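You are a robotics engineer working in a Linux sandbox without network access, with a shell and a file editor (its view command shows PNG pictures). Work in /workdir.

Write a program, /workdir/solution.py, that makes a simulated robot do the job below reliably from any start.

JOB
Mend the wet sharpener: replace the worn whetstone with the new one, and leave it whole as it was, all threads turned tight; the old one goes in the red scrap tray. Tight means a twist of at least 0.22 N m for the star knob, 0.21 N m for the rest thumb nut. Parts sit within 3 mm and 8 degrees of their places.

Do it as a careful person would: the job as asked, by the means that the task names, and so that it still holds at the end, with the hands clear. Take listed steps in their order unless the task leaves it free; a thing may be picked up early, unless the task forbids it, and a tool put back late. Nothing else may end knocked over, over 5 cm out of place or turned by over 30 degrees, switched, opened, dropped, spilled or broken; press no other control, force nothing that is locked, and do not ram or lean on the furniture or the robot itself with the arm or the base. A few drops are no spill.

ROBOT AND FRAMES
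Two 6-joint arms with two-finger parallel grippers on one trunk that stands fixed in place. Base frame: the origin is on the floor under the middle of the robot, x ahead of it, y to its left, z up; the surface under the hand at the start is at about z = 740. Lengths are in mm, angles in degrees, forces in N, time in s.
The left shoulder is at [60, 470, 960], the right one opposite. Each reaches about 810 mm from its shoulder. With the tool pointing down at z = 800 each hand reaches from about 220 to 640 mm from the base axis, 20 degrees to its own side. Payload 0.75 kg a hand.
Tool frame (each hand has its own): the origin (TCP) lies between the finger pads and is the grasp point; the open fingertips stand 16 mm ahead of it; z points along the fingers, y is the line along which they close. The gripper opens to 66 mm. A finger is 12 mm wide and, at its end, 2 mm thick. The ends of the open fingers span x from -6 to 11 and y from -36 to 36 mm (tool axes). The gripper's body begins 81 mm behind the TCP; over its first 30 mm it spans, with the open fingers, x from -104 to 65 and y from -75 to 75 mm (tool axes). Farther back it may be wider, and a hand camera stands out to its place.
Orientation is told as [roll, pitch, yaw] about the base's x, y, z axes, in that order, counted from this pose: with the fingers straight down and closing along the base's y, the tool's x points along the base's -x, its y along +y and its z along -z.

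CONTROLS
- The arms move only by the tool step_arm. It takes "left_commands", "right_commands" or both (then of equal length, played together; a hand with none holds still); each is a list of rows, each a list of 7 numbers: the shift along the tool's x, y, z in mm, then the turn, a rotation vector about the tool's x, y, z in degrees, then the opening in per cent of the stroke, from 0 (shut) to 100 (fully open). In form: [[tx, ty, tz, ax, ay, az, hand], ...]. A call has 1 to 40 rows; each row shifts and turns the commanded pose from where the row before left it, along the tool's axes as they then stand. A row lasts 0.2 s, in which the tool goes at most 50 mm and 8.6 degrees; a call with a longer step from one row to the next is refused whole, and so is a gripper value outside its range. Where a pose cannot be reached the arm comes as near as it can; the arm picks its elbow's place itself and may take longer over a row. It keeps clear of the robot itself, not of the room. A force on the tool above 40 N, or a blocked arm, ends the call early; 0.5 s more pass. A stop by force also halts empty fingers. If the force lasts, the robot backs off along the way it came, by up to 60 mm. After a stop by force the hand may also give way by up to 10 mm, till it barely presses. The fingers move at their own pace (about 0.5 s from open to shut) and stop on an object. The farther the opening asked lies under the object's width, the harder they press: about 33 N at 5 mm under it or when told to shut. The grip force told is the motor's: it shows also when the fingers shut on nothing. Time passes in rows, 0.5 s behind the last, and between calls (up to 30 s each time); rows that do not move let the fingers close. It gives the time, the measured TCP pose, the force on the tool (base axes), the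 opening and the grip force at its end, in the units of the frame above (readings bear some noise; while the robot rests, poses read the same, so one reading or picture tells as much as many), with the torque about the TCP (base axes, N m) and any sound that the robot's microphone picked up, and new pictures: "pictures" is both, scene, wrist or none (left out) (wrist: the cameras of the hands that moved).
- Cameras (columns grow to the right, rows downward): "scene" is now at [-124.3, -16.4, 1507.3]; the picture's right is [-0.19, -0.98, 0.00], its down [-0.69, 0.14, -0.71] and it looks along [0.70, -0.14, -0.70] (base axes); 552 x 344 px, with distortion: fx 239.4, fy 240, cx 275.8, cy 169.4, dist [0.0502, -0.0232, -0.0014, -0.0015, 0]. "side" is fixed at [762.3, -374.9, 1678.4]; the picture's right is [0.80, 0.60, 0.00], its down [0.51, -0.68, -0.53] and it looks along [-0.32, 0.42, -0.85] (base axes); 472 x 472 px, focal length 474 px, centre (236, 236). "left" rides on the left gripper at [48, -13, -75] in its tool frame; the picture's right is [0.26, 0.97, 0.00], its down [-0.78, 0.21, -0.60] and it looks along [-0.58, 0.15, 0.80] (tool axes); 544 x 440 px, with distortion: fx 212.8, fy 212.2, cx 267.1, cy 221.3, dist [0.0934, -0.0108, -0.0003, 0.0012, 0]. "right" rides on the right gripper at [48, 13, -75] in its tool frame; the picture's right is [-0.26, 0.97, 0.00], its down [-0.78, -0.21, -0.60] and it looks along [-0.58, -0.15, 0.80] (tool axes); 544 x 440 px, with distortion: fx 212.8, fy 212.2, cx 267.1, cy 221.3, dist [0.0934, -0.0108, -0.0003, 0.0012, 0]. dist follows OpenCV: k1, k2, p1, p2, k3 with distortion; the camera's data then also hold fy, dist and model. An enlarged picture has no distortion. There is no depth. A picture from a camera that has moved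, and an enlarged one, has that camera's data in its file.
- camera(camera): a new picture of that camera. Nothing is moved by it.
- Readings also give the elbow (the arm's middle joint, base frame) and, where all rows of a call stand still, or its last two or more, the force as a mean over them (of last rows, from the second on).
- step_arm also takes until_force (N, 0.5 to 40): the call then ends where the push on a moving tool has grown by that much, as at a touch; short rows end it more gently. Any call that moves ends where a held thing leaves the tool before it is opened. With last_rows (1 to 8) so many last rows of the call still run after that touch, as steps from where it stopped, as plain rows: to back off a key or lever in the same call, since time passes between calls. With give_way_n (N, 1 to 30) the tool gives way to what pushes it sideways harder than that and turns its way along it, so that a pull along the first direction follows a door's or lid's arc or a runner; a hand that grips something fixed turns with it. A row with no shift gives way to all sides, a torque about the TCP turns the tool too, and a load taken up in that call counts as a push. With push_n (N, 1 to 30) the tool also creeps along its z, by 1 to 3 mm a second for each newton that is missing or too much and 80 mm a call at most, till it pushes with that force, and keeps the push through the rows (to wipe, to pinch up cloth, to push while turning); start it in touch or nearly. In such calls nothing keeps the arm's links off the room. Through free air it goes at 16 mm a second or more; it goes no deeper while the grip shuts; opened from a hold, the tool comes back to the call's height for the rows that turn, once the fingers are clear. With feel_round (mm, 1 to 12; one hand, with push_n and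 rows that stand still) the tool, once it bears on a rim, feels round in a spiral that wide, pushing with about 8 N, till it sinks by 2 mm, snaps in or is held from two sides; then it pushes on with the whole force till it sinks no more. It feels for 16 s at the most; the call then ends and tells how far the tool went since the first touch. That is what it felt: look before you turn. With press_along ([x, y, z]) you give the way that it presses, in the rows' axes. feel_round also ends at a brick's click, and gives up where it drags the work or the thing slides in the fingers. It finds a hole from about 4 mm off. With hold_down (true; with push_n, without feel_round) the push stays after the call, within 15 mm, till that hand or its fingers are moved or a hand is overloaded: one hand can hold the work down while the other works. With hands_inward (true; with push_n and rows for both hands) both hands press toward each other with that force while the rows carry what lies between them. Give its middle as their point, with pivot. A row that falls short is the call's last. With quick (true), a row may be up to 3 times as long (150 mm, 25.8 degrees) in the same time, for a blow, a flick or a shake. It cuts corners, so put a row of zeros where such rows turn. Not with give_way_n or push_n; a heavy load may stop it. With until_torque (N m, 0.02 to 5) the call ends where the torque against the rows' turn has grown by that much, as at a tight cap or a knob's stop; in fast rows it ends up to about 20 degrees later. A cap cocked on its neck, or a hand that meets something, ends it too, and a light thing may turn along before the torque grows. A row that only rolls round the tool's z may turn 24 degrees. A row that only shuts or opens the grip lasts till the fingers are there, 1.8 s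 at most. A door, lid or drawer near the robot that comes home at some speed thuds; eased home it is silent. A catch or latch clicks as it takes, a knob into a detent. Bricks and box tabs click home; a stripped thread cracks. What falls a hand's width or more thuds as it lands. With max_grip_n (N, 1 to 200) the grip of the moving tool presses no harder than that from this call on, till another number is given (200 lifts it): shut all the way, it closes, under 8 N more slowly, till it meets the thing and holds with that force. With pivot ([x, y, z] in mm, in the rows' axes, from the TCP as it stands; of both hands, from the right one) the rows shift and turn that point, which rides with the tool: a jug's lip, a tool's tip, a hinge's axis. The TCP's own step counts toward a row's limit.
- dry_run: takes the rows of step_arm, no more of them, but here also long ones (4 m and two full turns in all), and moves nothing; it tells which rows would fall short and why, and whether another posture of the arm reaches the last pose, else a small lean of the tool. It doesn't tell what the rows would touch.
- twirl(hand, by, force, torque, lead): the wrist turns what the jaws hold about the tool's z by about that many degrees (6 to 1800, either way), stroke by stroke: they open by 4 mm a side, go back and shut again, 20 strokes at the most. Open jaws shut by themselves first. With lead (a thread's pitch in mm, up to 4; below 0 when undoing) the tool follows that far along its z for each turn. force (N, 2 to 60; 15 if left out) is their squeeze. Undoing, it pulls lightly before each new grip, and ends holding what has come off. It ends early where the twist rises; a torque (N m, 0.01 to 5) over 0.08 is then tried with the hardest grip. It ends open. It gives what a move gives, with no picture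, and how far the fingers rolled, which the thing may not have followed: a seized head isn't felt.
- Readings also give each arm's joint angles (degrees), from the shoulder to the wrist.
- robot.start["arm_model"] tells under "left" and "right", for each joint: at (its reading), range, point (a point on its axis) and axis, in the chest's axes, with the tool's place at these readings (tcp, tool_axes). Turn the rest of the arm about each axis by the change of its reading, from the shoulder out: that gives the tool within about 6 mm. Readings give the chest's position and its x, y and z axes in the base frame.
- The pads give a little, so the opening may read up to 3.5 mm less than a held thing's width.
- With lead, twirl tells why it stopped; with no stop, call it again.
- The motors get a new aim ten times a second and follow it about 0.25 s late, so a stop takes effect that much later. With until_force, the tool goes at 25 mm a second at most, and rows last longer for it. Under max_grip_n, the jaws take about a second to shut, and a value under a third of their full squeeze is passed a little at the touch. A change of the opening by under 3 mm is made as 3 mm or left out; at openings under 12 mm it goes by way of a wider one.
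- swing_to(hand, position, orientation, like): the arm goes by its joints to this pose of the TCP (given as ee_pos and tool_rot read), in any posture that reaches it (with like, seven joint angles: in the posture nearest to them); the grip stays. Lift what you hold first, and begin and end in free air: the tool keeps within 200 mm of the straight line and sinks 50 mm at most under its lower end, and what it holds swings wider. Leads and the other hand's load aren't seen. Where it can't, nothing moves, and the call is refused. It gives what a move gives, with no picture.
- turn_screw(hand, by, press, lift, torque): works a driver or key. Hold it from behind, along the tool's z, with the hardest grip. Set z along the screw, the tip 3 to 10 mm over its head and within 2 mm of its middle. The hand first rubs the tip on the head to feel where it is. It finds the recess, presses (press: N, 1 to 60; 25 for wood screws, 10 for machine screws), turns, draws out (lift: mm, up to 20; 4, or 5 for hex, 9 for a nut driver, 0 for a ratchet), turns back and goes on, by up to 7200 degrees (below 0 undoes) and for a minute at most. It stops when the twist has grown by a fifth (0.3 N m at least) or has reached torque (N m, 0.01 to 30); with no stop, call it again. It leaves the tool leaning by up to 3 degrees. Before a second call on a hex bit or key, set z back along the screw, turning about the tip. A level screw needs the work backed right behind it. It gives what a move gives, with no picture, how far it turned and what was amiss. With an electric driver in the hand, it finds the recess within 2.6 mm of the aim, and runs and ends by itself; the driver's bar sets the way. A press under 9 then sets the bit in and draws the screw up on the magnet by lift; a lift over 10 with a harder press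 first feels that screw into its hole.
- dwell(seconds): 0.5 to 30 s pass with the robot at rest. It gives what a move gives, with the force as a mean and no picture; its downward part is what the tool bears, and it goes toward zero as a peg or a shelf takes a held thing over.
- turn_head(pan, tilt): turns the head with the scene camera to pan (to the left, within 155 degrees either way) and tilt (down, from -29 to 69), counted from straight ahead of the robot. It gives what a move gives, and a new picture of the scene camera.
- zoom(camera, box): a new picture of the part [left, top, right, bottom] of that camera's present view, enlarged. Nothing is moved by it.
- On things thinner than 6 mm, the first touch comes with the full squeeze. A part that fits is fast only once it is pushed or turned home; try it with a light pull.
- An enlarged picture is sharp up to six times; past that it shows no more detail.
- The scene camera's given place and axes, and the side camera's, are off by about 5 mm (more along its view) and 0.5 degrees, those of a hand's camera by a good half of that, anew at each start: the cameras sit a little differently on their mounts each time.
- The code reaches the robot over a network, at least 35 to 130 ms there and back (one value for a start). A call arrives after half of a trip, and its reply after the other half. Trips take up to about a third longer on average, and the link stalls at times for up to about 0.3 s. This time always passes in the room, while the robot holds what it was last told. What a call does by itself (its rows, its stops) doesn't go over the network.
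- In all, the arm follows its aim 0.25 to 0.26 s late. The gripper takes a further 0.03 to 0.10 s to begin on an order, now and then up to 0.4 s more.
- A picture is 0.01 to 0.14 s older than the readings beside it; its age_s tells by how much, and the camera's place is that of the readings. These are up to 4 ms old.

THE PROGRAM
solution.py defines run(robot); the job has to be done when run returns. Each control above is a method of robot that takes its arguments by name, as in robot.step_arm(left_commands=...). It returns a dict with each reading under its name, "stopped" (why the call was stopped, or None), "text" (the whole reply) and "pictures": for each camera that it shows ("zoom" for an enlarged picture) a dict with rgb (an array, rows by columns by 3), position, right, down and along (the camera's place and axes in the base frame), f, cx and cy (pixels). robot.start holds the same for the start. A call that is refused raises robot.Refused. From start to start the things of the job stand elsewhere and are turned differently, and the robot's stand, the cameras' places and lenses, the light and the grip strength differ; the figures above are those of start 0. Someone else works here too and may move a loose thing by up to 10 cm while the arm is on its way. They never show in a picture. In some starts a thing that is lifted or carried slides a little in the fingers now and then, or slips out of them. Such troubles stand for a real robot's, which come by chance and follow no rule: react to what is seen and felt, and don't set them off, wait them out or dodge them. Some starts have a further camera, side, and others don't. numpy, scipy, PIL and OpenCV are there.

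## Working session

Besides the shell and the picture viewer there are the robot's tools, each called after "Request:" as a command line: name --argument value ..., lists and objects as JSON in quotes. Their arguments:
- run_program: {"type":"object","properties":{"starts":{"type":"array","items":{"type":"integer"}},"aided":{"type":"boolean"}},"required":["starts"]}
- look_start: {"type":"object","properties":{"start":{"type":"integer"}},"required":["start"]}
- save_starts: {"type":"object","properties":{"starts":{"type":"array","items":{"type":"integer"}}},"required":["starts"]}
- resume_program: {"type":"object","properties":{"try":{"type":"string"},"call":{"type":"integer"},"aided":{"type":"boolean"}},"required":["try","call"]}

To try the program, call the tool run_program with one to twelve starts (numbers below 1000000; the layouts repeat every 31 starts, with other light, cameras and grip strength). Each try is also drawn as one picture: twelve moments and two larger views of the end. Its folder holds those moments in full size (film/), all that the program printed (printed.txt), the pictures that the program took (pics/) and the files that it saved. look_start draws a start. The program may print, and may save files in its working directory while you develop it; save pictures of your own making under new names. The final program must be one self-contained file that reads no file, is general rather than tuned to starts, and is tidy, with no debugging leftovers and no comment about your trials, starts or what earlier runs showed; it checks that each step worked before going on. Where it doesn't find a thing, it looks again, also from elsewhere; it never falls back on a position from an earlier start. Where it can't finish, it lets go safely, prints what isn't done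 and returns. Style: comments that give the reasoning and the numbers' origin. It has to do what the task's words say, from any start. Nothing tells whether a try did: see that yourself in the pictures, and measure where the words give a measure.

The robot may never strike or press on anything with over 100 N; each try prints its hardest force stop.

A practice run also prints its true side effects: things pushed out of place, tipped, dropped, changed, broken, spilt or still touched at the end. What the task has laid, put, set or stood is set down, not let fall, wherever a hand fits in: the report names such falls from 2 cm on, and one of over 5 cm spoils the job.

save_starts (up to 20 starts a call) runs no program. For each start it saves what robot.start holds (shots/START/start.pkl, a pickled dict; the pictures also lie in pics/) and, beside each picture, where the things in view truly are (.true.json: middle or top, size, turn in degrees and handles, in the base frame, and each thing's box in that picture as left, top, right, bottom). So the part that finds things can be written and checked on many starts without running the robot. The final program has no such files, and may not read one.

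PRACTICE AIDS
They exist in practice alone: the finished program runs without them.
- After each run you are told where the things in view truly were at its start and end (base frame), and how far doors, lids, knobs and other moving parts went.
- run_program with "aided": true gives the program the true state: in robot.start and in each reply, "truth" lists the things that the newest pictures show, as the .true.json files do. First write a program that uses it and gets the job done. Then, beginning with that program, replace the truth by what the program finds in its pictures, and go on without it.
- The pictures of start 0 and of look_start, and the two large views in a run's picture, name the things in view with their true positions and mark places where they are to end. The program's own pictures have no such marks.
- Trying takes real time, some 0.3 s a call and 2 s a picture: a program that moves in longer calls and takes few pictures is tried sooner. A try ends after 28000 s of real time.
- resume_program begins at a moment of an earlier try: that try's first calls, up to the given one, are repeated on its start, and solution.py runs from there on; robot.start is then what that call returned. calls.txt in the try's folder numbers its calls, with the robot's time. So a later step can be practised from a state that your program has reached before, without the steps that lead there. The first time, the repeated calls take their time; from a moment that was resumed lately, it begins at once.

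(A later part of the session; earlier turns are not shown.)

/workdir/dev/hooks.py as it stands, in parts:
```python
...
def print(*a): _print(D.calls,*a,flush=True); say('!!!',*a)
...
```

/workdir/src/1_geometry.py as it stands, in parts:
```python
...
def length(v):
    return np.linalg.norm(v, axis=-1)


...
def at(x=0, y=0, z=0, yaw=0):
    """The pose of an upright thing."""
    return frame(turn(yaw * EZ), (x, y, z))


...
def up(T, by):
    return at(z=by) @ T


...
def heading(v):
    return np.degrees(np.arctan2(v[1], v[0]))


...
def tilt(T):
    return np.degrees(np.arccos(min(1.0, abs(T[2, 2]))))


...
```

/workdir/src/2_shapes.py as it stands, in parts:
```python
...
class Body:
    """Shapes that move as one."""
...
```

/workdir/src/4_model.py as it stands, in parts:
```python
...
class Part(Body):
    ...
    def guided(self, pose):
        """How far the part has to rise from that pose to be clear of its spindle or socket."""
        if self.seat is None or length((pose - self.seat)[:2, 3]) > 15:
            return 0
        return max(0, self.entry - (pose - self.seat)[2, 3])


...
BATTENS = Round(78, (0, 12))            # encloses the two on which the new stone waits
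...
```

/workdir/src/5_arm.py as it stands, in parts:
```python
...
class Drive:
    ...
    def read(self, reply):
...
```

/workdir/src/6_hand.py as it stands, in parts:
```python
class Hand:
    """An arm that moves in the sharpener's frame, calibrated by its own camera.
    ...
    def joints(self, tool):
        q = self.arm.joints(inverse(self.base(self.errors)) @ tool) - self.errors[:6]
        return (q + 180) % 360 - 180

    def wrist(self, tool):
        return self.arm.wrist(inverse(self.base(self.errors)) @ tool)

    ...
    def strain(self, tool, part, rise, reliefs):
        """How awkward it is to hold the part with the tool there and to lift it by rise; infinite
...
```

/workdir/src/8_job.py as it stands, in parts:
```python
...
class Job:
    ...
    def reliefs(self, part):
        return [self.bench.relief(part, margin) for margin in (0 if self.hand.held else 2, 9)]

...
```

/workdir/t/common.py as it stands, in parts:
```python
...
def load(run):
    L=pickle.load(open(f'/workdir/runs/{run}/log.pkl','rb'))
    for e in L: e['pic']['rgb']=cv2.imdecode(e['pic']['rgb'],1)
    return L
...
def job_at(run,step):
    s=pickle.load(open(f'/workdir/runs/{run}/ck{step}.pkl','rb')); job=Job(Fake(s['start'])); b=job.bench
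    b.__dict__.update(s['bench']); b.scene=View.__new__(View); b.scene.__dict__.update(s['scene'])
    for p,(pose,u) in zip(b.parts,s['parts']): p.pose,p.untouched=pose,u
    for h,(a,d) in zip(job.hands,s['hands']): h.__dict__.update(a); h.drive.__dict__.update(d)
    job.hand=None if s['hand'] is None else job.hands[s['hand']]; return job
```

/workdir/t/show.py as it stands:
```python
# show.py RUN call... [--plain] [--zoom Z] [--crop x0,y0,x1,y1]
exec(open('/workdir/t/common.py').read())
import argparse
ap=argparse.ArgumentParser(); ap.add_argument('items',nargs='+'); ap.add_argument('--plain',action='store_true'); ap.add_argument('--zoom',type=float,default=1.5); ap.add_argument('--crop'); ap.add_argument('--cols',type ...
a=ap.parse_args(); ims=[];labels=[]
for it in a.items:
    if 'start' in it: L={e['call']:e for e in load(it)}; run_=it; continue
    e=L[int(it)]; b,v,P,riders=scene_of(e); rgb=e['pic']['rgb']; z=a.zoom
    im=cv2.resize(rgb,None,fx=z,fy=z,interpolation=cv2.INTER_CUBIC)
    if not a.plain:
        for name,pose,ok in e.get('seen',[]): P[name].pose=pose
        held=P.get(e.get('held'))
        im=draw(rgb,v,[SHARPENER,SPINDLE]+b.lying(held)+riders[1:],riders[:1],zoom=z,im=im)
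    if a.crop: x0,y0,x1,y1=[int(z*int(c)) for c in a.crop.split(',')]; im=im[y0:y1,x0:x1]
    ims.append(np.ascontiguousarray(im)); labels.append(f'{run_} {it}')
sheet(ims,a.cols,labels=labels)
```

```bash
cd /workdir && grep -n "=====\|!!!\|STOP" runs/030_start37/dbg.txt | cut -c1-150; awk '$1>=225 && $1<=262' runs/030_start37/dbg.txt | cut -c1-200
```

```text
1:   0 ===== 0 find the sharpener t 0 wall 0 cpu 0
2:   4 ===== 1 find the scrap tray t 12.9 wall 19 cpu 3
4:   6 ===== 2 find the new stone t 12.9 wall 49 cpu 15
6:   8 ===== 3 calibrate the left hand t 12.9 wall 58 cpu 17
14:  14 ===== 4 calibrate the right hand t 46.5 wall 83 cpu 17
23:  21 ===== 5 take off the drip feeder t 68.0 wall 111 cpu 18
43:  54 ===== 6 take off the left thumb nut t 124.1 wall 195 cpu 19
75: 158 ===== 7 take off the right thumb nut t 287.6 wall 473 cpu 21
105: 250 ===== 8 take off the tool rest t 431.3 wall 714 cpu 26
126: 278 ===== 9 take off the star knob t 477.2 wall 779 cpu 33
154: 371 ===== 10 take off the stone flange t 625.5 wall 1012 cpu 35
174: 401 ===== 11 put the worn stone in the scrap tray t 668.1 wall 1080 cpu 36
194: 427 ===== 12 fit the new stone t 707.6 wall 1136 cpu 36
222: 471 ===== 13 fit the stone flange t 771.1 wall 1234 cpu 37
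245: 505 ===== 14 fit and tighten the star knob t 819.5 wall 1310 cpu 38
272: 579 STOPPED stopped in row 23 (right hand): the torque grew by the amount asked; the commanded pose is now the measured one
281: 595 ===== 15 fit the tool rest t 968.0 wall 1584 cpu 39
303: 628 ===== 16 fit and tighten the right thumb nut t 1010.5 wall 1645 cpu 40
331: 696 STOPPED stopped in row 24 (right hand): the torque grew by the amount asked; the commanded pose is now the measured one
349: 720 !!! Trying to fit and tighten the right thumb nut: it is not tight on its seat.
356: 731 STOPPED stopped in row 3 (right hand): the torque grew by the amount asked; the commanded pose is now the measured one
364: 743 !!! Trying to fit and tighten the right thumb nut: it is not tight on its seat.
371: 756 STOPPED stopped in row 3 (right hand): the torque grew by the amount asked; the commanded pose is now the measured one
379: 769 ===== 17 fit and tighten the left thumb nut t 1212.9 wall 2031 cpu 42
463: 943 !!! Trying to fit and tighten the left thumb nut: it does not go down into its place.
554:1127 !!! Trying to fit and tighten the left thumb nut: it does not go down into its place.
648:1325 !!! Trying to fit and tighten the left thumb nut: it does not go down into its place.
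740:1488 !!! Trying to fit and tighten the left thumb nut: it does not go down into its place.
828:1633 !!! Trying to fit and tighten the left thumb nut: it does not go down into its place.
917:1774 !!! Trying to fit and tighten the left thumb nut: it does not go down into its place.
918:1774 !!! Giving up: no attempt worked. Not done: fit and tighten the left thumb nut; fit the drip feeder.
919:1774 ===== None let go t 2300.8 wall 5128 cpu 58
930:1786 !!! END t 2326.3 wall 5173 cpu 58
 225   slide True 14:(0.6,0.4,0.3) 28:(-0.3,1.0,0.3) rot [0.26 0.07 0.32] F [0.8, -0.3, -1.2]
 226   look r 0.83 509 innov [-0.09  0.27  0.3  -0.28 -0.05  0.01] at [-47. -97. 159.]
 226   seen right thumb nut 0.98 49 [-46.74 -95.1  127.49] err [ 0.2 -0.1 -0.5] yaw 0.0/-13.0 tilt 0.2/0
 227   travel [-45. -94. 177.] tilt 0 yaw 45 miss [0.26 0.04 0.33 0.02 0.07 0.03] bias [-0.11 -0.04  0.03  0.09  0.02 -0.25] play [ 0.05  0.1  -0.07 -0.07 -0.06  0.07]
 228   look r 0.85 501 innov [ 0.34  0.22  0.24 -0.21  0.06 -0.04] at [-48. -95. 165.]
 228   seen right thumb nut 0.82 40 [-46.88 -95.13 127.18] err [ 0.1 -0.2 -0.8] yaw 0.0/-13.0 tilt 0.4/0
 229   settle 1 tol 1.5 [ 0.71  0.22 -6.02] -> [-0.06 -0.66  0.01  0.    0.06 -0.15]
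 231   slide True 13:(-1.3,-0.1,0.2) 4:(-0.3,0.2,0.4) rot [-0.11  0.18 -0.04] F [0.5, -0.5, 1.7]
 232   look r 0.85 491 innov [-0.15  0.41 -0.03 -0.34 -0.17 -0.06] at [-47. -96. 141.]
 232   seen right thumb nut 0.85 47 [-46.63 -94.96 126.92] err [ 0.4  0.  -1.1] yaw 0.0/-13.0 tilt 0.3/0
 233   settle 1 tol 0.9 [ 0.77  1.26 -3.71] -> [-0.12 -0.43  0.1   0.06  0.03  0.02]
 235   took right thumb nut 27.7 33.0 [ 2.12  0.   21.  ]
 239   slide True 4:(-0.2,0.0,-0.7) 9:(-0.5,-0.0,-0.1) 13:(0.0,0.1,-0.1) 17:(-0.0,0.1,-0.4) rot [ 0.13 -0.19  0.02] F [0.1, -1.4, -3.4]
 241   travel [ -87. -238.   66.] tilt 0 yaw 60 miss [-0.36 -1.61 -0.56 -0.06  0.22 -0.04] bias [-0.03 -0.11 -0.01  0.08 -0.05  0.03] play [ 0.02  0.08 -0.06 -0.08 -0.08  0.03]
 242   look r 0.84 38 innov [-1.15  1.75 -0.37  0.29  0.11 -0.3 ] at [ -89. -239.   46.]
 242   held right thumb nut 0.81 47 [ 0.56 -0.12 -0.03  0.05  0.08 -0.  ]  err [ 0.2 -0.3 -1.4] yaw 15.1/2.0 tilt 0.1/0
 242   UNSEEN scrap tray 0.0 0 [  70.11 -280.23    0.  ] err [ 0.1 -5.2  0. ] yaw 85.5/0.0 tilt 0.0/0 BAD
 242   UNSEEN scrap tray 0.0 0 [  59.36 -297.73    0.  ] err [-10.6 -22.7   0. ] yaw 16.0/0.0 tilt 0.0/0 BAD
 243   settle 1 tol 1.5 [  0.76  -0.63 -40.6 ] -> [-0.67 -1.11 -0.53  0.2  -0.17 -0.45]
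 245   slide True 1:(-0.8,-1.0,-0.0) -2:(-0.8,-1.0,-0.3) rot [-0.08  0.02 -0.05] F [1.1, -0.1, 2.6]
 249   slide True 14:(-0.0,0.1,0.2) 28:(-0.3,-0.2,0.2) rot [-0.05  0.   -0.17] F [-0.1, 0.0, -1.9]
 250   look r 0.81 34 innov [-0.46  0.36  0.74  0.05  0.05 -0.19] at [ -87. -238.   37.]
 250   seen right thumb nut 0.92 45 [ -87.38 -239.38   -0.  ] err [-0.4 -0.3 -0. ] yaw 15.1/2.0 tilt 0.4/0
 250 ===== 8 take off the tool rest t 431.3 wall 714 cpu 26
 251   travel [-47.  -7. 170.] tilt 0 yaw 90 miss [-0.69 -0.05  0.74  0.03  0.12 -0.02] bias [ 0.   -0.06 -0.11  0.04  0.14 -0.01] play [ 0.04  0.07 -0.05 -0.08 -0.06  0.02]
 252   look r 0.82 707 innov [-0.35 -0.37 -0.02  0.31  0.04 -0.08] at [-45.  -8. 158.]
 252   seen tool rest 0.81 174 [-47.29  -0.07 113.94] err [ 0.5 -0.   1.7] yaw 0.1/0.0 tilt 1.3/0
 253   settle 1 tol 1.5 [-1.92 -1.11 -4.53] -> [-0.64 -0.7  -1.42 -0.13  0.08 -0.02]
 255   slide True 15:(0.2,0.4,0.0) 4:(-0.5,-0.5,0.1) rot [-0.01 -0.05  0.03] F [0.1, 0.3, 0.9]
 256   look r 0.83 729 innov [-0.   -0.24 -0.1   0.23 -0.09 -0.06] at [-48.  -9. 133.]
 256   seen tool rest 0.84 223 [-47.34   0.06 113.34] err [0.6 0.1 1.1] yaw 0.1/0.0 tilt 0.2/0
 257   settle 1 tol 0.9 [ 0.29  0.35 -4.92] -> [ 0.21 -0.03  0.2  -0.02 -0.01 -0.04]
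 259   took tool rest 5.2 33.0 [-7.1   0.   24.99]
```

```bash
cd /workdir && python - <<'E'
exec(open('/workdir/t/common.py').read())
for s in (37,45,32,41):
    last=None
    for e in load(f'030_start{s}'):
        for t in e['truth']:
            if t['name']=='wet sharpener' and 'centre' in t:
                c=(tuple(t['centre']),t['yaw'])
                if c!=last: print(s,e['call'],c); last=c
E
```

```text
37 10 ((490.0, -100.0, 820.0), -90.0)
37 1200 ((490.0, -99.0, 820.0), -90.0)
37 1328 ((487.0, -102.0, 820.0), -89.0)
37 1718 ((487.0, -101.0, 820.0), -89.0)
37 1758 ((488.0, -101.0, 820.0), -89.0)
45 10 ((490.0, -50.0, 820.0), -90.0)
32 10 ((490.0, -100.0, 820.0), -90.0)
41 10 ((440.0, -150.0, 820.0), -90.0)
```

```bash
cd /workdir && sed -n 379,470p runs/030_start37/dbg.txt | cut -c1-190
```

```text
 769 ===== 17 fit and tighten the left thumb nut t 1212.9 wall 2031 cpu 42
 771   travel [ -90. -268.   49.] tilt 6 yaw 60 miss [ 0.29  0.32  1.47  0.1  -0.21 -0.31] bias [ 0.11  0.14 -0.    0.12  0.26 -1.22] play [ 0.01  0.02  0.09 -0.12  0.07  0.07]
 772   look r 0.9 19 innov [-1.1   0.91  0.28  0.22  0.11 -0.22] at [ -92. -272.   37.]
 772   seen left thumb nut 0.96 48 [ -92.52 -271.85    0.36] err [-0.6 -0.8  0.4] yaw 135.1/107.0 tilt 0.3/0
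 773   settle 1 tol 1.5 [-0.46  0.15 -4.48] -> [-0.6   0.06  0.32  0.19 -0.11  0.18]
 775   slide True 13:(-0.1,1.0,0.2) 4:(0.4,0.6,0.3) rot [ 0.17 -0.02  0.07] F [0.7, -0.2, 1.8]
 776   look r 0.0 0 innov [0. 0. 0. 0. 0. 0.] at [ -93. -272.   14.]
 776   seen left thumb nut 0.9 52 [ -92.81 -272.      0.53] err [-0.8 -1.   0.5] yaw 135.1/107.0 tilt 0.2/0
 779   settle 3 tol 0.9 [ 0.15 -0.02 -3.32] -> [ 0.01 -0.36 -0.17 -0.01 -0.07  0.1 ]
 781   took left thumb nut 27.2 32.8 [ 2.39  0.   21.82]
 783   slide True 4:(-0.4,-0.0,0.4) 7:(0.6,0.8,1.0) rot [ 0.18 -0.1   0.06] F [0.0, 0.1, -2.5]
 785   travel [-46.  91. 172.] tilt 6 yaw -75 miss [ 4.75  0.7  -0.92 -0.01 -0.16 -0.17] bias [ 0.24 -0.35  0.57  0.23  0.15 -0.96] play [ 0.01  0.01  0.1  -0.11  0.03 -0.01]
 786   look r 0.83 138 innov [-0.38  1.47 -2.89 -0.89 -0.37  0.39] at [-53.  94. 154.]
 786   held left thumb nut 0.54 30 [-0.95 -0.08 -0.26  0.01  0.46 -0.  ]  err [0.4 0.4 2. ] yaw -0.2/-28.0 tilt 1.0/1
 787   settle 1 tol 1.5 [  5.71   1.51 -11.97] -> [ 1.47  0.12 -0.23 -0.19 -0.14  0.18]
 788   look r 0.9 131 innov [-1.01  1.21 -3.02 -1.02  0.18  0.39] at [-48.  94. 144.]
 788   held left thumb nut 0.62 35 [-0.03 -0.01  0.01  0.04  0.04  0.03]  err [0.6 0.2 2.7] yaw -0.3/-28.0 tilt 0.5/1
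 789   settle 1 tol 0.8 [ 1.47  0.78 -2.68] -> [ 0.54 -0.12 -0.17 -0.09  0.13  0.13]
 796   slide False 10:(-0.9,-1.4,-0.1) 7:(0.1,-0.0,1.7) 4:(-0.8,-0.8,-2.1) 1:(-0.6,-0.2,-1.9) -2:(-0.7,-0.3,-4.7) rot [-0.38  0.26  0.1 ] F [2.7, 0.9, 10.8]
 799   slide True 4:(-0.4,-0.2,-1.0) 8:(-0.6,-0.6,-1.3) 12:(-0.4,-0.5,0.1) rot [-0.05  0.03 -0.05] F [-4.3, -5.8, -0.9]
 800   look r 0.83 116 innov [-0.47  1.53 -2.48 -0.87  0.43  0.22] at [-45.  96. 140.]
 800   held left thumb nut 0.51 30 [ 0.72 -0.4  -0.12 -0.12 -0.24 -0.09]  err [ 0.2 -0.2  4.1] yaw -0.1/-28.0 tilt 0.6/0 BAD
 802   settle 2 tol 0.8 [-1.25 -1.91  0.95] -> [ 0.53  0.55  1.4   0.24 -0.15  0.03]
 809   slide False 10:(0.4,0.3,-1.2) 7:(-0.3,-0.3,2.8) 4:(-0.6,-0.7,0.0) 1:(-0.5,-0.7,-3.0) -2:(-0.7,-0.9,-5.6) rot [-0.42  0.29  0.14] F [1.1, 2.0, 11.3]
 812   slide True 4:(0.4,0.5,1.5) 7:(0.1,0.1,-0.1) 11:(-0.1,-0.1,-0.4) rot [-0.12  0.06  0.07] F [-5.4, -5.9, -1.3]
 813   look r 0.81 117 innov [ 0.41  0.05 -2.45 -0.74  0.76 -0.25] at [-46.  97. 141.]
 813   held left thumb nut 0.54 32 [-0.03  0.01 -0.1  -0.02 -0.   -0.02]  err [0.5 0.8 5.2] yaw -0.2/-29.0 tilt 0.9/0 BAD
 814   settle 1 tol 0.8 [-1.88 -0.6  -0.18] -> [ 0.12  0.39  0.02 -0.09  0.08  0.13]
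 820   slide False 10:(-0.9,-0.5,-2.2) 7:(-0.9,0.4,2.1) 4:(-0.8,0.5,-0.8) 1:(-0.9,0.4,-3.7) rot [-0.11  0.21  0.18] F [5.0, 5.2, 2.4]
 823   slide True 5:(-1.1,-1.7,-3.8) 10:(-0.0,0.5,2.0) rot [ 0.24 -0.08  0.05] F [6.0, 7.4, -0.3]
 824   settle 1 tol 1.5 [-0.23 -1.87  1.03] -> [ 1.27 -0.2   0.48 -0.2  -0.11  0.18]
 825   look r 0.83 120 innov [ 0.14  0.75 -1.83 -0.57  0.62 -0.09] at [-47.  95. 141.]
 825   held left thumb nut 0.56 33 [-0.26 -0.02 -0.02 -0.05  0.18 -0.04]  err [1.2 0.7 5.1] yaw -0.2/-29.0 tilt 0.9/1 BAD
 826   settle 1 tol 0.8 [ 0.13 -1.17 -0.09] -> [ 0.19 -0.17 -0.95 -0.08  0.02  0.04]
 832   slide False 10:(-0.2,-1.6,4.4) 7:(-0.4,-1.8,1.4) 4:(-0.3,-1.8,-1.5) 1:(-0.4,-1.8,-4.2) rot [-0.54  0.3   0.02] F [-0.7, -0.5, 5.7]
 835   slide True 5:(-0.5,-0.9,-3.3) 9:(0.3,-0.0,2.3) rot [-0.01 -0.01  0.1 ] F [5.8, 6.8, -0.5]
 836   settle 1 tol 1.5 [-1.67 -0.82  1.34] -> [ 0.19 -0.4  -0.43 -0.13  0.2   0.14]
 837   look r 0.89 127 innov [-0.42  1.51 -0.1  -0.3  -0.04  0.39] at [-48.  94. 145.]
 837   held left thumb nut 0.5 29 [-0.12  0.23  0.1   0.12  0.06  0.09]  err [ 0.9 -0.6  5.4] yaw -0.3/-29.0 tilt 0.3/0 BAD
 838   settle 1 tol 0.8 [-0.19  0.26 -3.44] -> [-0.57 -0.23 -0.22 -0.09  0.06  0.26]
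 844   slide False 10:(-1.5,-0.3,-0.4) 7:(-2.3,-0.2,1.6) 4:(-2.3,-0.2,-1.3) 1:(-2.4,-0.4,-4.0) rot [-0.48  0.48  0.22] F [4.3, 2.6, 8.6]
 847   slide True 5:(-0.0,-0.2,-0.8) 10:(0.2,0.4,-2.4) rot [ 0.17 -0.12 -0.07] F [4.6, 5.0, -0.5]
 848   settle 1 tol 1.5 [ 0.36  0.69 -3.44] -> [ 0.22 -1.3  -0.04 -0.18 -0.08 -0.01]
 849   look r 0.81 123 innov [ 0.19  0.56 -0.4  -0.26  0.31 -0.02] at [-45.  97. 148.]
 849   held left thumb nut 0.6 35 [-0.49  0.02  0.13  0.07  0.14  0.05]  err [ 1.7 -0.5  5.1] yaw 0.1/-29.0 tilt 1.3/1 BAD
 850   settle 1 tol 0.8 [-0.54 -1.37 -7.13] -> [ 0.37  0.54  1.79  0.16 -0.23  0.13]
 856   slide False 10:(-0.5,0.4,1.5) 7:(-0.6,0.5,-1.4) 4:(-0.3,0.7,-1.1) 1:(-0.3,0.6,-4.0) rot [-0.15  0.19  0.04] F [1.7, -0.1, 10.3]
 858   slide True 5:(1.1,1.0,2.2) 10:(-0.1,-0.3,1.4) rot [ 0.08 -0.05 -0.  ] F [4.9, 6.4, -0.9]
 862   settle 4 tol 1.5 [-2.36  2.49  0.41] -> [ 0.79 -0.47 -0.71 -0.15  0.14 -0.02]
 863   look r 0.86 121 innov [-1.23  0.83  1.32  0.07 -0.68  0.44] at [-48.  98. 142.]
 863   held left thumb nut 0.5 29 [ 1.11 -0.13  0.14 -0.2  -0.51 -0.15]  err [ 0.9 -0.2  3.6] yaw 0.0/-29.0 tilt 1.3/1
 864   settle 1 tol 0.8 [ 0.26 -1.42 -0.59] -> [-0.13 -0.33  0.12  0.17  0.01  0.  ]
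 868   slide False 10:(-0.9,-0.9,-3.1) 7:(-0.9,-1.0,-5.7) rot [-0.6   0.42  0.03] F [-2.7, -3.2, 4.5]
 869   slide True 2:(-0.1,-0.7,0.2) rot [-0.01 -0.1  -0.08] F [1.5, 2.5, -2.0]
 870   settle 1 tol 1.5 [ 0.39 -6.72 -0.78] -> [ 0.38  0.39  1.12  0.04 -0.05  0.01]
 871   look r 0.86 121 innov [ 0.56  0.13 -2.13 -0.43  0.75 -0.31] at [-47.  92. 144.]
 871   held left thumb nut 0.63 36 [-0.96  0.18 -0.18  0.2   0.48  0.15]  err [ 1.2 -1.1  4.7] yaw -0.0/-29.0 tilt 0.6/1 BAD
 875   settle 4 tol 0.8 [ 0.51  1.48 -2.66] -> [ 0.23 -0.35 -0.32 -0.05 -0.04 -0.08]
 881   slide False 10:(-0.2,-1.5,1.0) 7:(-0.4,-1.8,1.0) 4:(-0.4,-1.5,-1.2) 1:(-0.5,-1.7,-3.8) rot [-0.48  0.29 -0.03] F [-0.3, -0.2, 4.8]
 883   slide True 5:(-0.0,-0.1,2.8) 10:(-1.2,-0.9,-8.3) rot [-0.33  0.42 -0.05] F [-2.2, -2.3, -1.3]
 884   settle 1 tol 1.5 [-4.63  0.72 -9.27] -> [-0.49  0.48  0.3  -0.04  0.1   0.08]
 885   look r 0.87 123 innov [-0.18  1.23 -0.91 -0.28 -0.01  0.32] at [-48.  96. 144.]
 885   held left thumb nut 0.57 32 [0. 0. 0. 0. 0. 0.]  err [ 1.6 -1.3  5. ] yaw -0.2/-29.0 tilt 0.7/0 BAD
 892   settle 7 tol 0.8 [-0.94  0.09 -3.  ] -> [ 0.53  0.   -0.94 -0.05 -0.1   0.05]
 895   slide False 10:(-0.8,-1.2,-4.0) rot [-0.45  0.34  0.08] F [1.1, 3.0, 7.4]
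 896   slide True 1:(-0.0,0.1,0.8) rot [ 0.03 -0.04  0.02] F [2.3, 4.8, -0.9]
 897   settle 1 tol 1.5 [ 3.75 -2.79 -0.22] -> [ 1.04  0.32 -0.11  0.19 -0.12  0.18]
 898   look r 0.82 122 innov [ 0.7  -0.11 -0.81 -0.3   0.62 -0.33] at [-44.  93. 146.]
 898   held left thumb nut 0.64 36 [ 0.08  0.12  0.15  0.04 -0.09  0.03]  err [ 1.7 -0.9  5.8] yaw -0.3/-30.0 tilt 0.8/0 BAD
 899   settle 1 tol 0.8 [-0.52  0.96 -4.83] -> [-0.24 -0.62 -0.24 -0.18  0.1   0.16]
 905   slide False 10:(1.3,-0.3,2.8) 7:(1.0,-0.1,1.4) 4:(0.7,0.1,-1.3) 1:(0.3,-0.6,-4.4) rot [-0.28  0.2  -0.08] F [-2.2, -2.7, 7.4]
 908   slide True 5:(0.8,0.6,3.3) 9:(0.4,0.2,2.4) rot [ 0.04 -0.02  0.02] F [3.8, 4.0, -1.3]
 914   settle 6 tol 1.5 [-0.07  2.33  1.35] -> [ 0.37  1.36  0.69  0.36 -0.09  0.16]
 915   look r 0.78 113 innov [ 0.61  0.16 -0.77 -0.31  0.53 -0.21] at [-46.  95. 141.]
 915   held left thumb nut 0.61 35 [ 0.04 -0.11 -0.13 -0.1   0.09 -0.08]  err [ 1.1 -0.9  5.6] yaw -0.1/-30.0 tilt 1.2/1 BAD
 923   settle 8 tol 0.8 [ 0.32  1.66 -0.59] -> [-0.35  1.   -0.29  0.25 -0.14  0.04]
 929   slide False 10:(-0.3,0.9,-3.1) 7:(-0.0,1.5,1.5) 4:(0.0,1.5,-1.4) 1:(-0.2,1.3,-4.1) rot [ 0.11 -0.    0.02] F [-3.0, -7.1, 14.1]
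 932   slide False 5:(0.6,0.7,4.4) rot [ 0.31 -0.26  0.07] F [0.2, 0.3, -1.2]
 935   settle 3 tol 1.5 [-2.73 -1.72  8.19] -> [-1.3  -0.56 -0.28 -0.23  0.13  0.07]
 936   look r 0.89 122 innov [ 0.03  1.62 -0.06 -0.13  0.04  0.28] at [-48.  92. 142.]
 936   held left thumb nut 0.61 35 [-0.23 -0.04 -0.15  0.09  0.    0.06]  err [ 1.7 -0.9  5.3] yaw -0.2/-30.0 tilt 0.2/1 BAD
 939   settle 3 tol 0.8 [-0.22  0.99 -1.28] -> [-0.3   0.62 -1.26 -0.04 -0.06  0.13]
 942   slide False 10:(-0.9,0.1,-3.9) rot [-0.18  0.3   0.08] F [-0.4, -2.3, 13.9]
 943   slide True 1:(1.2,1.0,0.6) rot [ 0.3  -0.39 -0.03] F [0.5, 0.5, 1.8]
 943 !!! Trying to fit and tighten the left thumb nut: it does not go down into its place.
 945   travel [ -91. -269.   66.] tilt 5 yaw 60 miss [-0.14 -1.78 -0.76  0.1  -0.01 -0.66] bias [ 0.16  0.05  0.06  0.15 -0.13 -0.55] play [ 0.1   0.05  0.05 -0.05  0.19  0.07]
 946   look r 0.39 7 innov [ 1.52 -0.19  2.9   0.31 -0.82 -0.42] at [ -92. -270.   46.]
 946   held left thumb nut 0.81 46 [ 0.27  0.09  0.29 -0.28  0.07 -0.21]  err [ 3.4 -2.6  1.5] yaw 135.8/107.0 tilt 0.4/3 BAD
 946   seen scrap tray 0.68 17 [  68.87 -273.92    3.89] err [-1.   1.3  3.9] yaw 91.6/0.0 tilt 1.1/0 BAD
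 947   settle 1 tol 1.5 [  0.63  -1.35 -40.49] -> [ 0.46  0.22  0.37  0.07 -0.26  0.16]
 949   slide True 1:(0.5,0.6,-0.6) -2:(0.3,0.5,-3.1) rot [ 0.12 -0.24 -0.11] F [-2.5, -2.0, 12.8]
 953   slide True 14:(0.7,-0.1,-0.1) 28:(1.1,0.6,0.6) rot [ 0.34 -0.58  0.07] F [-0.2, -0.2, -2.5]
```

```bash
cd /workdir && python t/show.py 030_start37 788 837 030_start33 741 030_start49 563 --zoom 1.4
```

```text
(no output)
```

View /workdir/v/a.png

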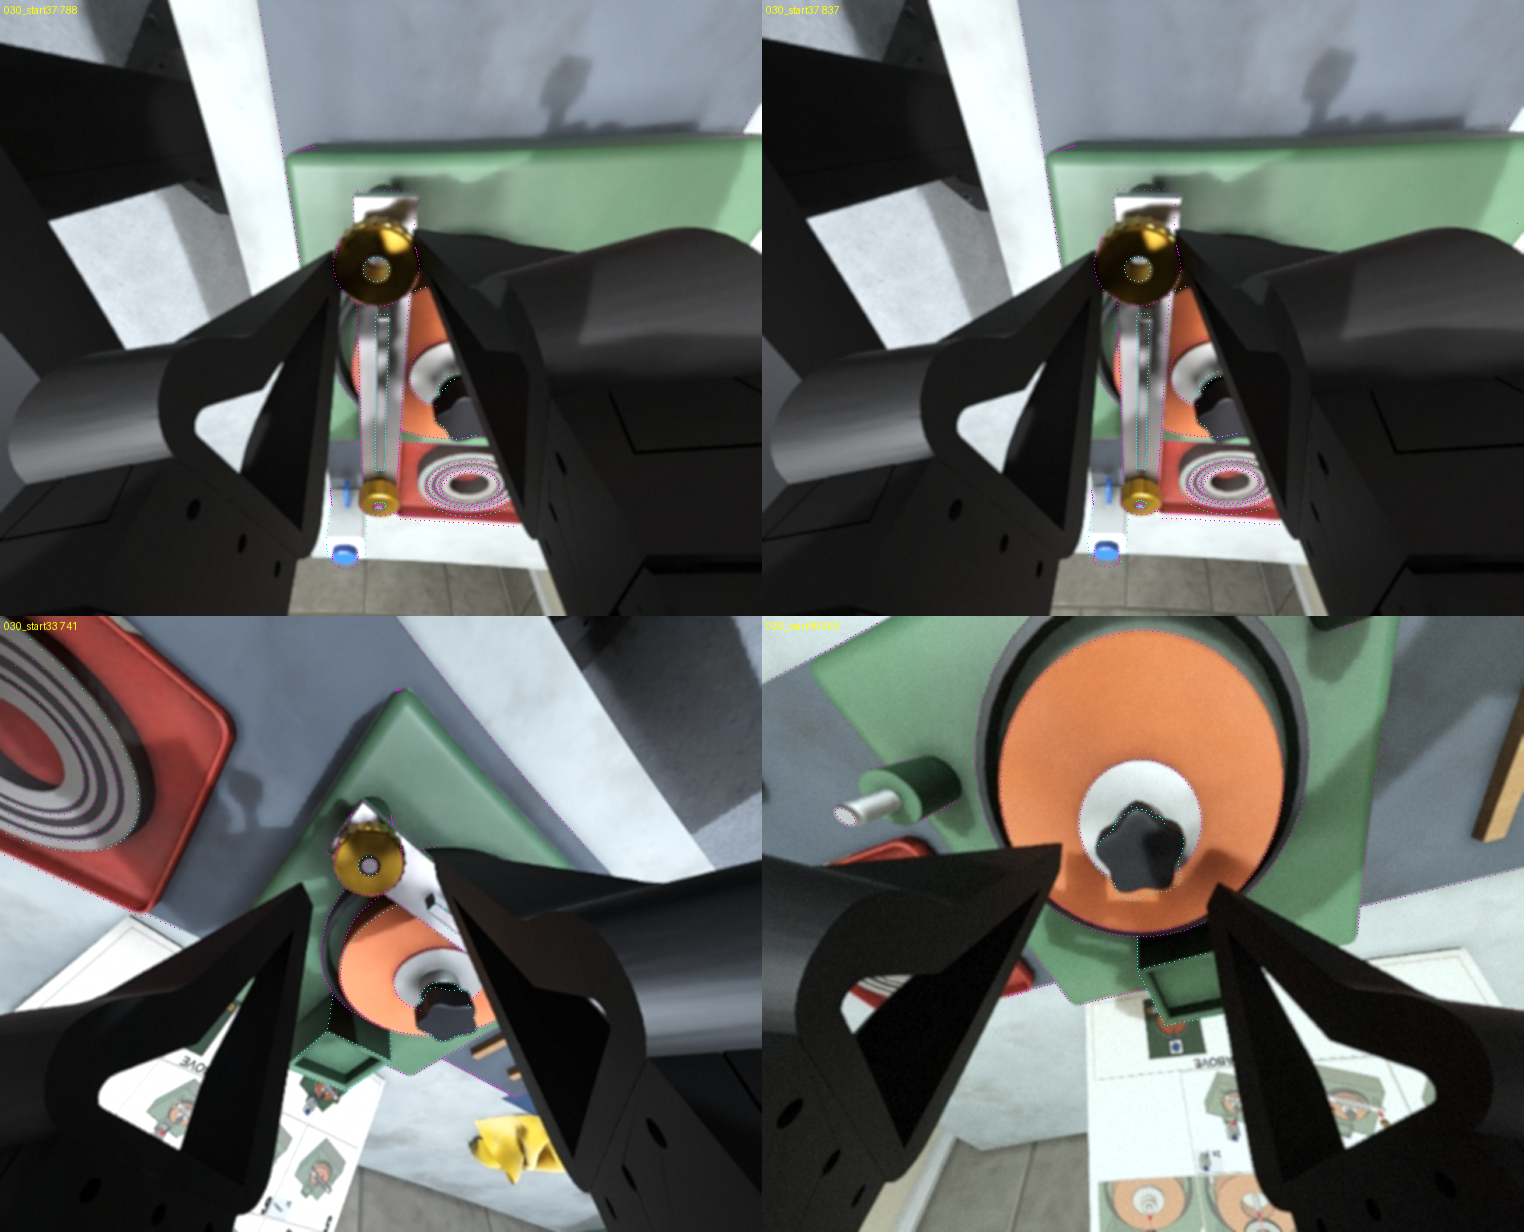

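```bash
cd /workdir && cat > t/reach.py <<'E'
exec(open('/workdir/t/common.py').read())
for run,step in [a.split(':') for a in sys.argv[1:]]:
    job=job_at(run,step); b=job.bench; p=b.new; b.fixtures.append(Body([BATTENS],at(85,275))); rel=job.reliefs(p)
    Hand.REACH=640
    for h,pose,what in ((job.hands[0],p.seat,'direct l'),(job.hands[1],at(-45,200),'relay r'),(job.hands[1],at(-52,192),'relay r2')):
        r=[]
        for g in p.grips:
            for s in p.spins:
                T=pose@s@g; rise=p.guided(pose)+6
                if h.strain(T,p,rise,rel)<99: r.append((round(length(h.wrist(up(T,rise)))),round(tilt(g)),round(heading(-T[:,0])),round(h.joints(up(T,rise))[2],1)))
        print(run,what,sorted(r)[:3],h.errors[:6],h.errors[12:15])
E
python t/reach.py 030_start32:12 030_start37:12 030_start36:12 030_start52:12; sed -n '/===== 12/,$p' runs/030_start32/dbg.txt | grep -v look | cut -c1-170 | tail -12;  n=$(grep -n '!!!' runs/030_start45/dbg.txt | tail -2 | head -1 | cut -d: -f1); sed -n "$((n-10)),$((n+12))p" runs/030_start45/dbg.txt | cut -c1-200; grep -n "^34[5-8]\b" runs/030_start45/calls.txt | cut -c1-600
```

```text
030_start32 direct l [(596, 32, -75, np.float64(32.8)), (596, 32, -30, np.float64(32.7))] [-0.91  0.55 -0.8   2.84 -2.57  3.03] [-9.93  6.64  3.45]
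030_start32 relay r [] [-0.5  -0.25 -0.26  2.8   0.74 -0.47] [ 5.64 -0.67 -0.95]
030_start32 relay r2 [] [-0.5  -0.25 -0.26  2.8   0.74 -0.47] [ 5.64 -0.67 -0.95]
030_start37 direct l [(590, 32, -75, np.float64(38.3)), (590, 32, -30, np.float64(38.2)), (593, 32, -90, np.float64(34.8))] [-1.39  0.07 -0.38  3.9  -0.13  0.56] [3.77 9.37 0.57]
030_start37 relay r [] [-0.23 -0.03 -0.   -0.3   1.6   0.92] [11.45  9.32 -4.28]
030_start37 relay r2 [] [-0.23 -0.03 -0.   -0.3   1.6   0.92] [11.45  9.32 -4.28]
030_start36 direct l [] [-0.3   0.1  -0.19  0.84  0.39 -0.46] [0.13 0.64 5.95]
030_start36 relay r [(555, 32, 30, np.float64(58.0)), (577, 24, 30, np.float64(46.3))] [ 0.08  0.13  0.3  -1.56  0.27  1.01] [0.92 5.01 7.21]
030_start36 relay r2 [(545, 32, 30, np.float64(62.6)), (567, 24, 30, np.float64(52.3)), (573, 32, 15, np.float64(48.6))] [ 0.08  0.13  0.3  -1.56  0.27  1.01] [0.92 5.01 7.21]
030_start52 direct l [(561, 32, -75, np.float64(56.1)), (561, 32, -30, np.float64(56.1)), (562, 32, -90, np.float64(55.3))] [-0.4   0.24 -0.45  1.54  0.24  1.05] [-0.33 -4.26  2.29]
030_start52 relay r [] [ 0.36  0.28 -0.53 -0.33 -0.37 -1.78] [-3.32 -8.46 -1.37]
030_start52 relay r2 [] [ 0.36  0.28 -0.53 -0.33 -0.37 -1.78] [-3.32 -8.46 -1.37]
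 395   settle 1 tol 0.9 [ 1.7  -1.39 -3.41] -> [-0.35 -0.68  0.27  0.06 -0.11  0.11]
 397   took new stone 39.8 33.1 [ 8.63 45.   23.99]
 399   slide True 4:(0.6,-0.9,2.3) 7:(-0.3,-0.7,1.6) rot [-0.19  0.03 -0.04] F [2.0, -1.2, -6.8]
 400   travel [-78. 169.  70.] tilt 24 yaw -45 miss [-1.99  0.86 -0.68  0.31  0.24  0.15] bias [ 0.07 -0.1   0.45  0.19 -0.03 -0.31] play [ 0.04  0.01  0.04 -0.07 -0.07  
 401   held new stone 0.78 169 [ 0.14 -0.58 -0.19 -0.05 -1.26  0.04]  err [-0.7  0.7  0.1] yaw 29.7/30.0 tilt 2.0/1
 404   settle 3 tol 1.5 [ -1.52   1.58 -42.13] -> [-0.47  0.91 -1.58  0.27  0.13 -0.02]
 406   slide True 1:(-2.3,1.0,-3.0) -2:(-1.0,1.8,-2.5) rot [0.41 0.25 0.24] F [-0.4, 1.5, -3.3]
 411   slide True 11:(0.4,-0.5,1.2) 21:(-0.1,-0.2,0.8) 32:(1.3,-0.5,1.9) rot [-0.21 -0.28  0.17] F [2.8, -2.7, -2.3]
 412   seen new stone 0.8 195 [-44.3  199.19   0.59] err [-1.4  1.3  0.6] yaw 29.8/30.0 tilt 0.9/0
 412 !!! Giving up: neither hand can bring the new stone to its place. Not done: fit the new stone; fit the stone flange; fit and tighten the star knob; fit the tool rest
 413   travel [-205.  643.  295.] tilt 4 yaw 5 miss [ 0.84  0.09 -0.76 -0.29 -0.52  0.13] bias [ 0.21 -0.33  0.37 -0.19 -0.01 -0.08] play [ 0.06  0.06  0.04 -0.11 -0.01  
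 413 !!! END t 724.8 wall 1168 cpu 38
 273   slide True 20:(-0.6,-0.2,0.4) 11:(0.2,0.9,4.8) 2:(2.7,0.7,4.7) rot [ 0.59 -0.6   0.14] F [-4.7, -5.4, -1.0]
 274   look r 0.92 1031 innov [-0.01 -0.17 -0.06  0.03  0.12 -0.11] at [ -4.  -2. 129.]
 292   settle 6 tol 1.0 [-3.9  -0.77 -9.7 ] -> [0.   0.28 0.81 0.11 0.05 0.  ]
 304   settle 8 tol 1.0 [-0.66 -0.38 -4.71] -> [-2.14 -0.32 -3.18 -0.5   0.43  0.14]
 318   settle 5 tol 1.0 [ -0.9   -2.25 -11.3 ] -> [ 0.14 -0.31  1.71  0.31 -0.26 -0.05]
 341   settle 6 tol 1.0 [-0.34 -0.36 -0.95] -> [ 0.76  0.52 -0.6   0.21 -0.14  0.  ]
 343 STOPPED stopped in row 6 (right hand): the held thing left the tool; the commanded pose is now the measured one
 343    roll -288 q5 10.16 twist 0.03 gap 0.0
 345    roll -5.73 q5 5.03 twist 0.06 gap 51.8
 347 STOPPED stopped in row 11 (right hand): the arm was blocked (hand on something outside); the commanded pose is now the measured one
 347 !!! Trying to take off the star knob: stopped in row 11 (right hand): the arm was blocked (hand on something outside); the commanded pose is now the measured one.
 351   travel [ -0.  -0. 174.] tilt 2 yaw 36 miss [ 2.08 -1.29  3.08  0.2  -0.11 -0.26] bias [ 4.44  0.26 -0.27  1.3   0.37 -0.06] play [-0.02  0.06 -0.05 -0.09 -0.05 -0.  ]
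 352   look r 0.95 929 innov [ 0.15 -0.18  0.3  -0.05 -0.02  0.01] at [ -4.   0. 160.]
 352   seen star knob 0.91 42 [  0.04  -0.07 125.72] err [ 0.  -0.1 -0.8] yaw 5.2/23.0 tilt 0.0/0
 354   settle 2 tol 1.5 [ 2.29 -1.14 -0.81] -> [ 0.03 -1.18  1.09 -0.24  0.08  0.24]
 357   slide True 20:(0.7,0.2,2.4) 11:(0.0,0.6,1.8) 2:(-0.5,-0.1,0.1) rot [-0.05  0.21 -0.03] F [-2.4, -1.3, -0.7]
 358   look r 0.92 858 innov [-0.14 -0.07 -0.33  0.04 -0.02 -0.01] at [ -1.  -0. 131.]
 371   slide True 11:(-0.1,-0.4,1.1) 22:(0.5,0.6,1.3) 33:(-0.2,-0.2,2.6) rot [ 0.27 -0.28  0.18] F [1.9, 2.5, -0.9]
 372   look r 0.95 929 innov [ 0.14  0.26  0.57 -0.01 -0.06 -0.  ] at [ -1.  -0. 162.]
 372   seen star knob 0.94 45 [ -0.01  -0.09 125.95] err [-0.  -0.1 -0.5] yaw 3.9/238.0 tilt 0.1/0
 373   travel [ -0.  -0. 181.] tilt 12 yaw 58 miss [-0.23 -0.36  0.67 -0.    0.07  0.03] bias [ 4.47  0.41 -0.25  1.31  0.36 -0.01] play [ 0.02  0.03 -0.06 -0.11 -0.05 -0.01]
 374   look r 0.94 918 innov [ 0.18 -0.37 -0.67 -0.1   0.28 -0.03] at [  0.   0. 170.]
 374   seen star knob 0.83 38 [ -0.03   0.   125.37] err [-0.   0.  -1.1] yaw 3.5/238.0 tilt 0.1/0
345:345 586.4 s step_arm
346:346 590.0 s step_arm
347:347 592.8 s step_arm
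348:348 593.6 s step_arm
```

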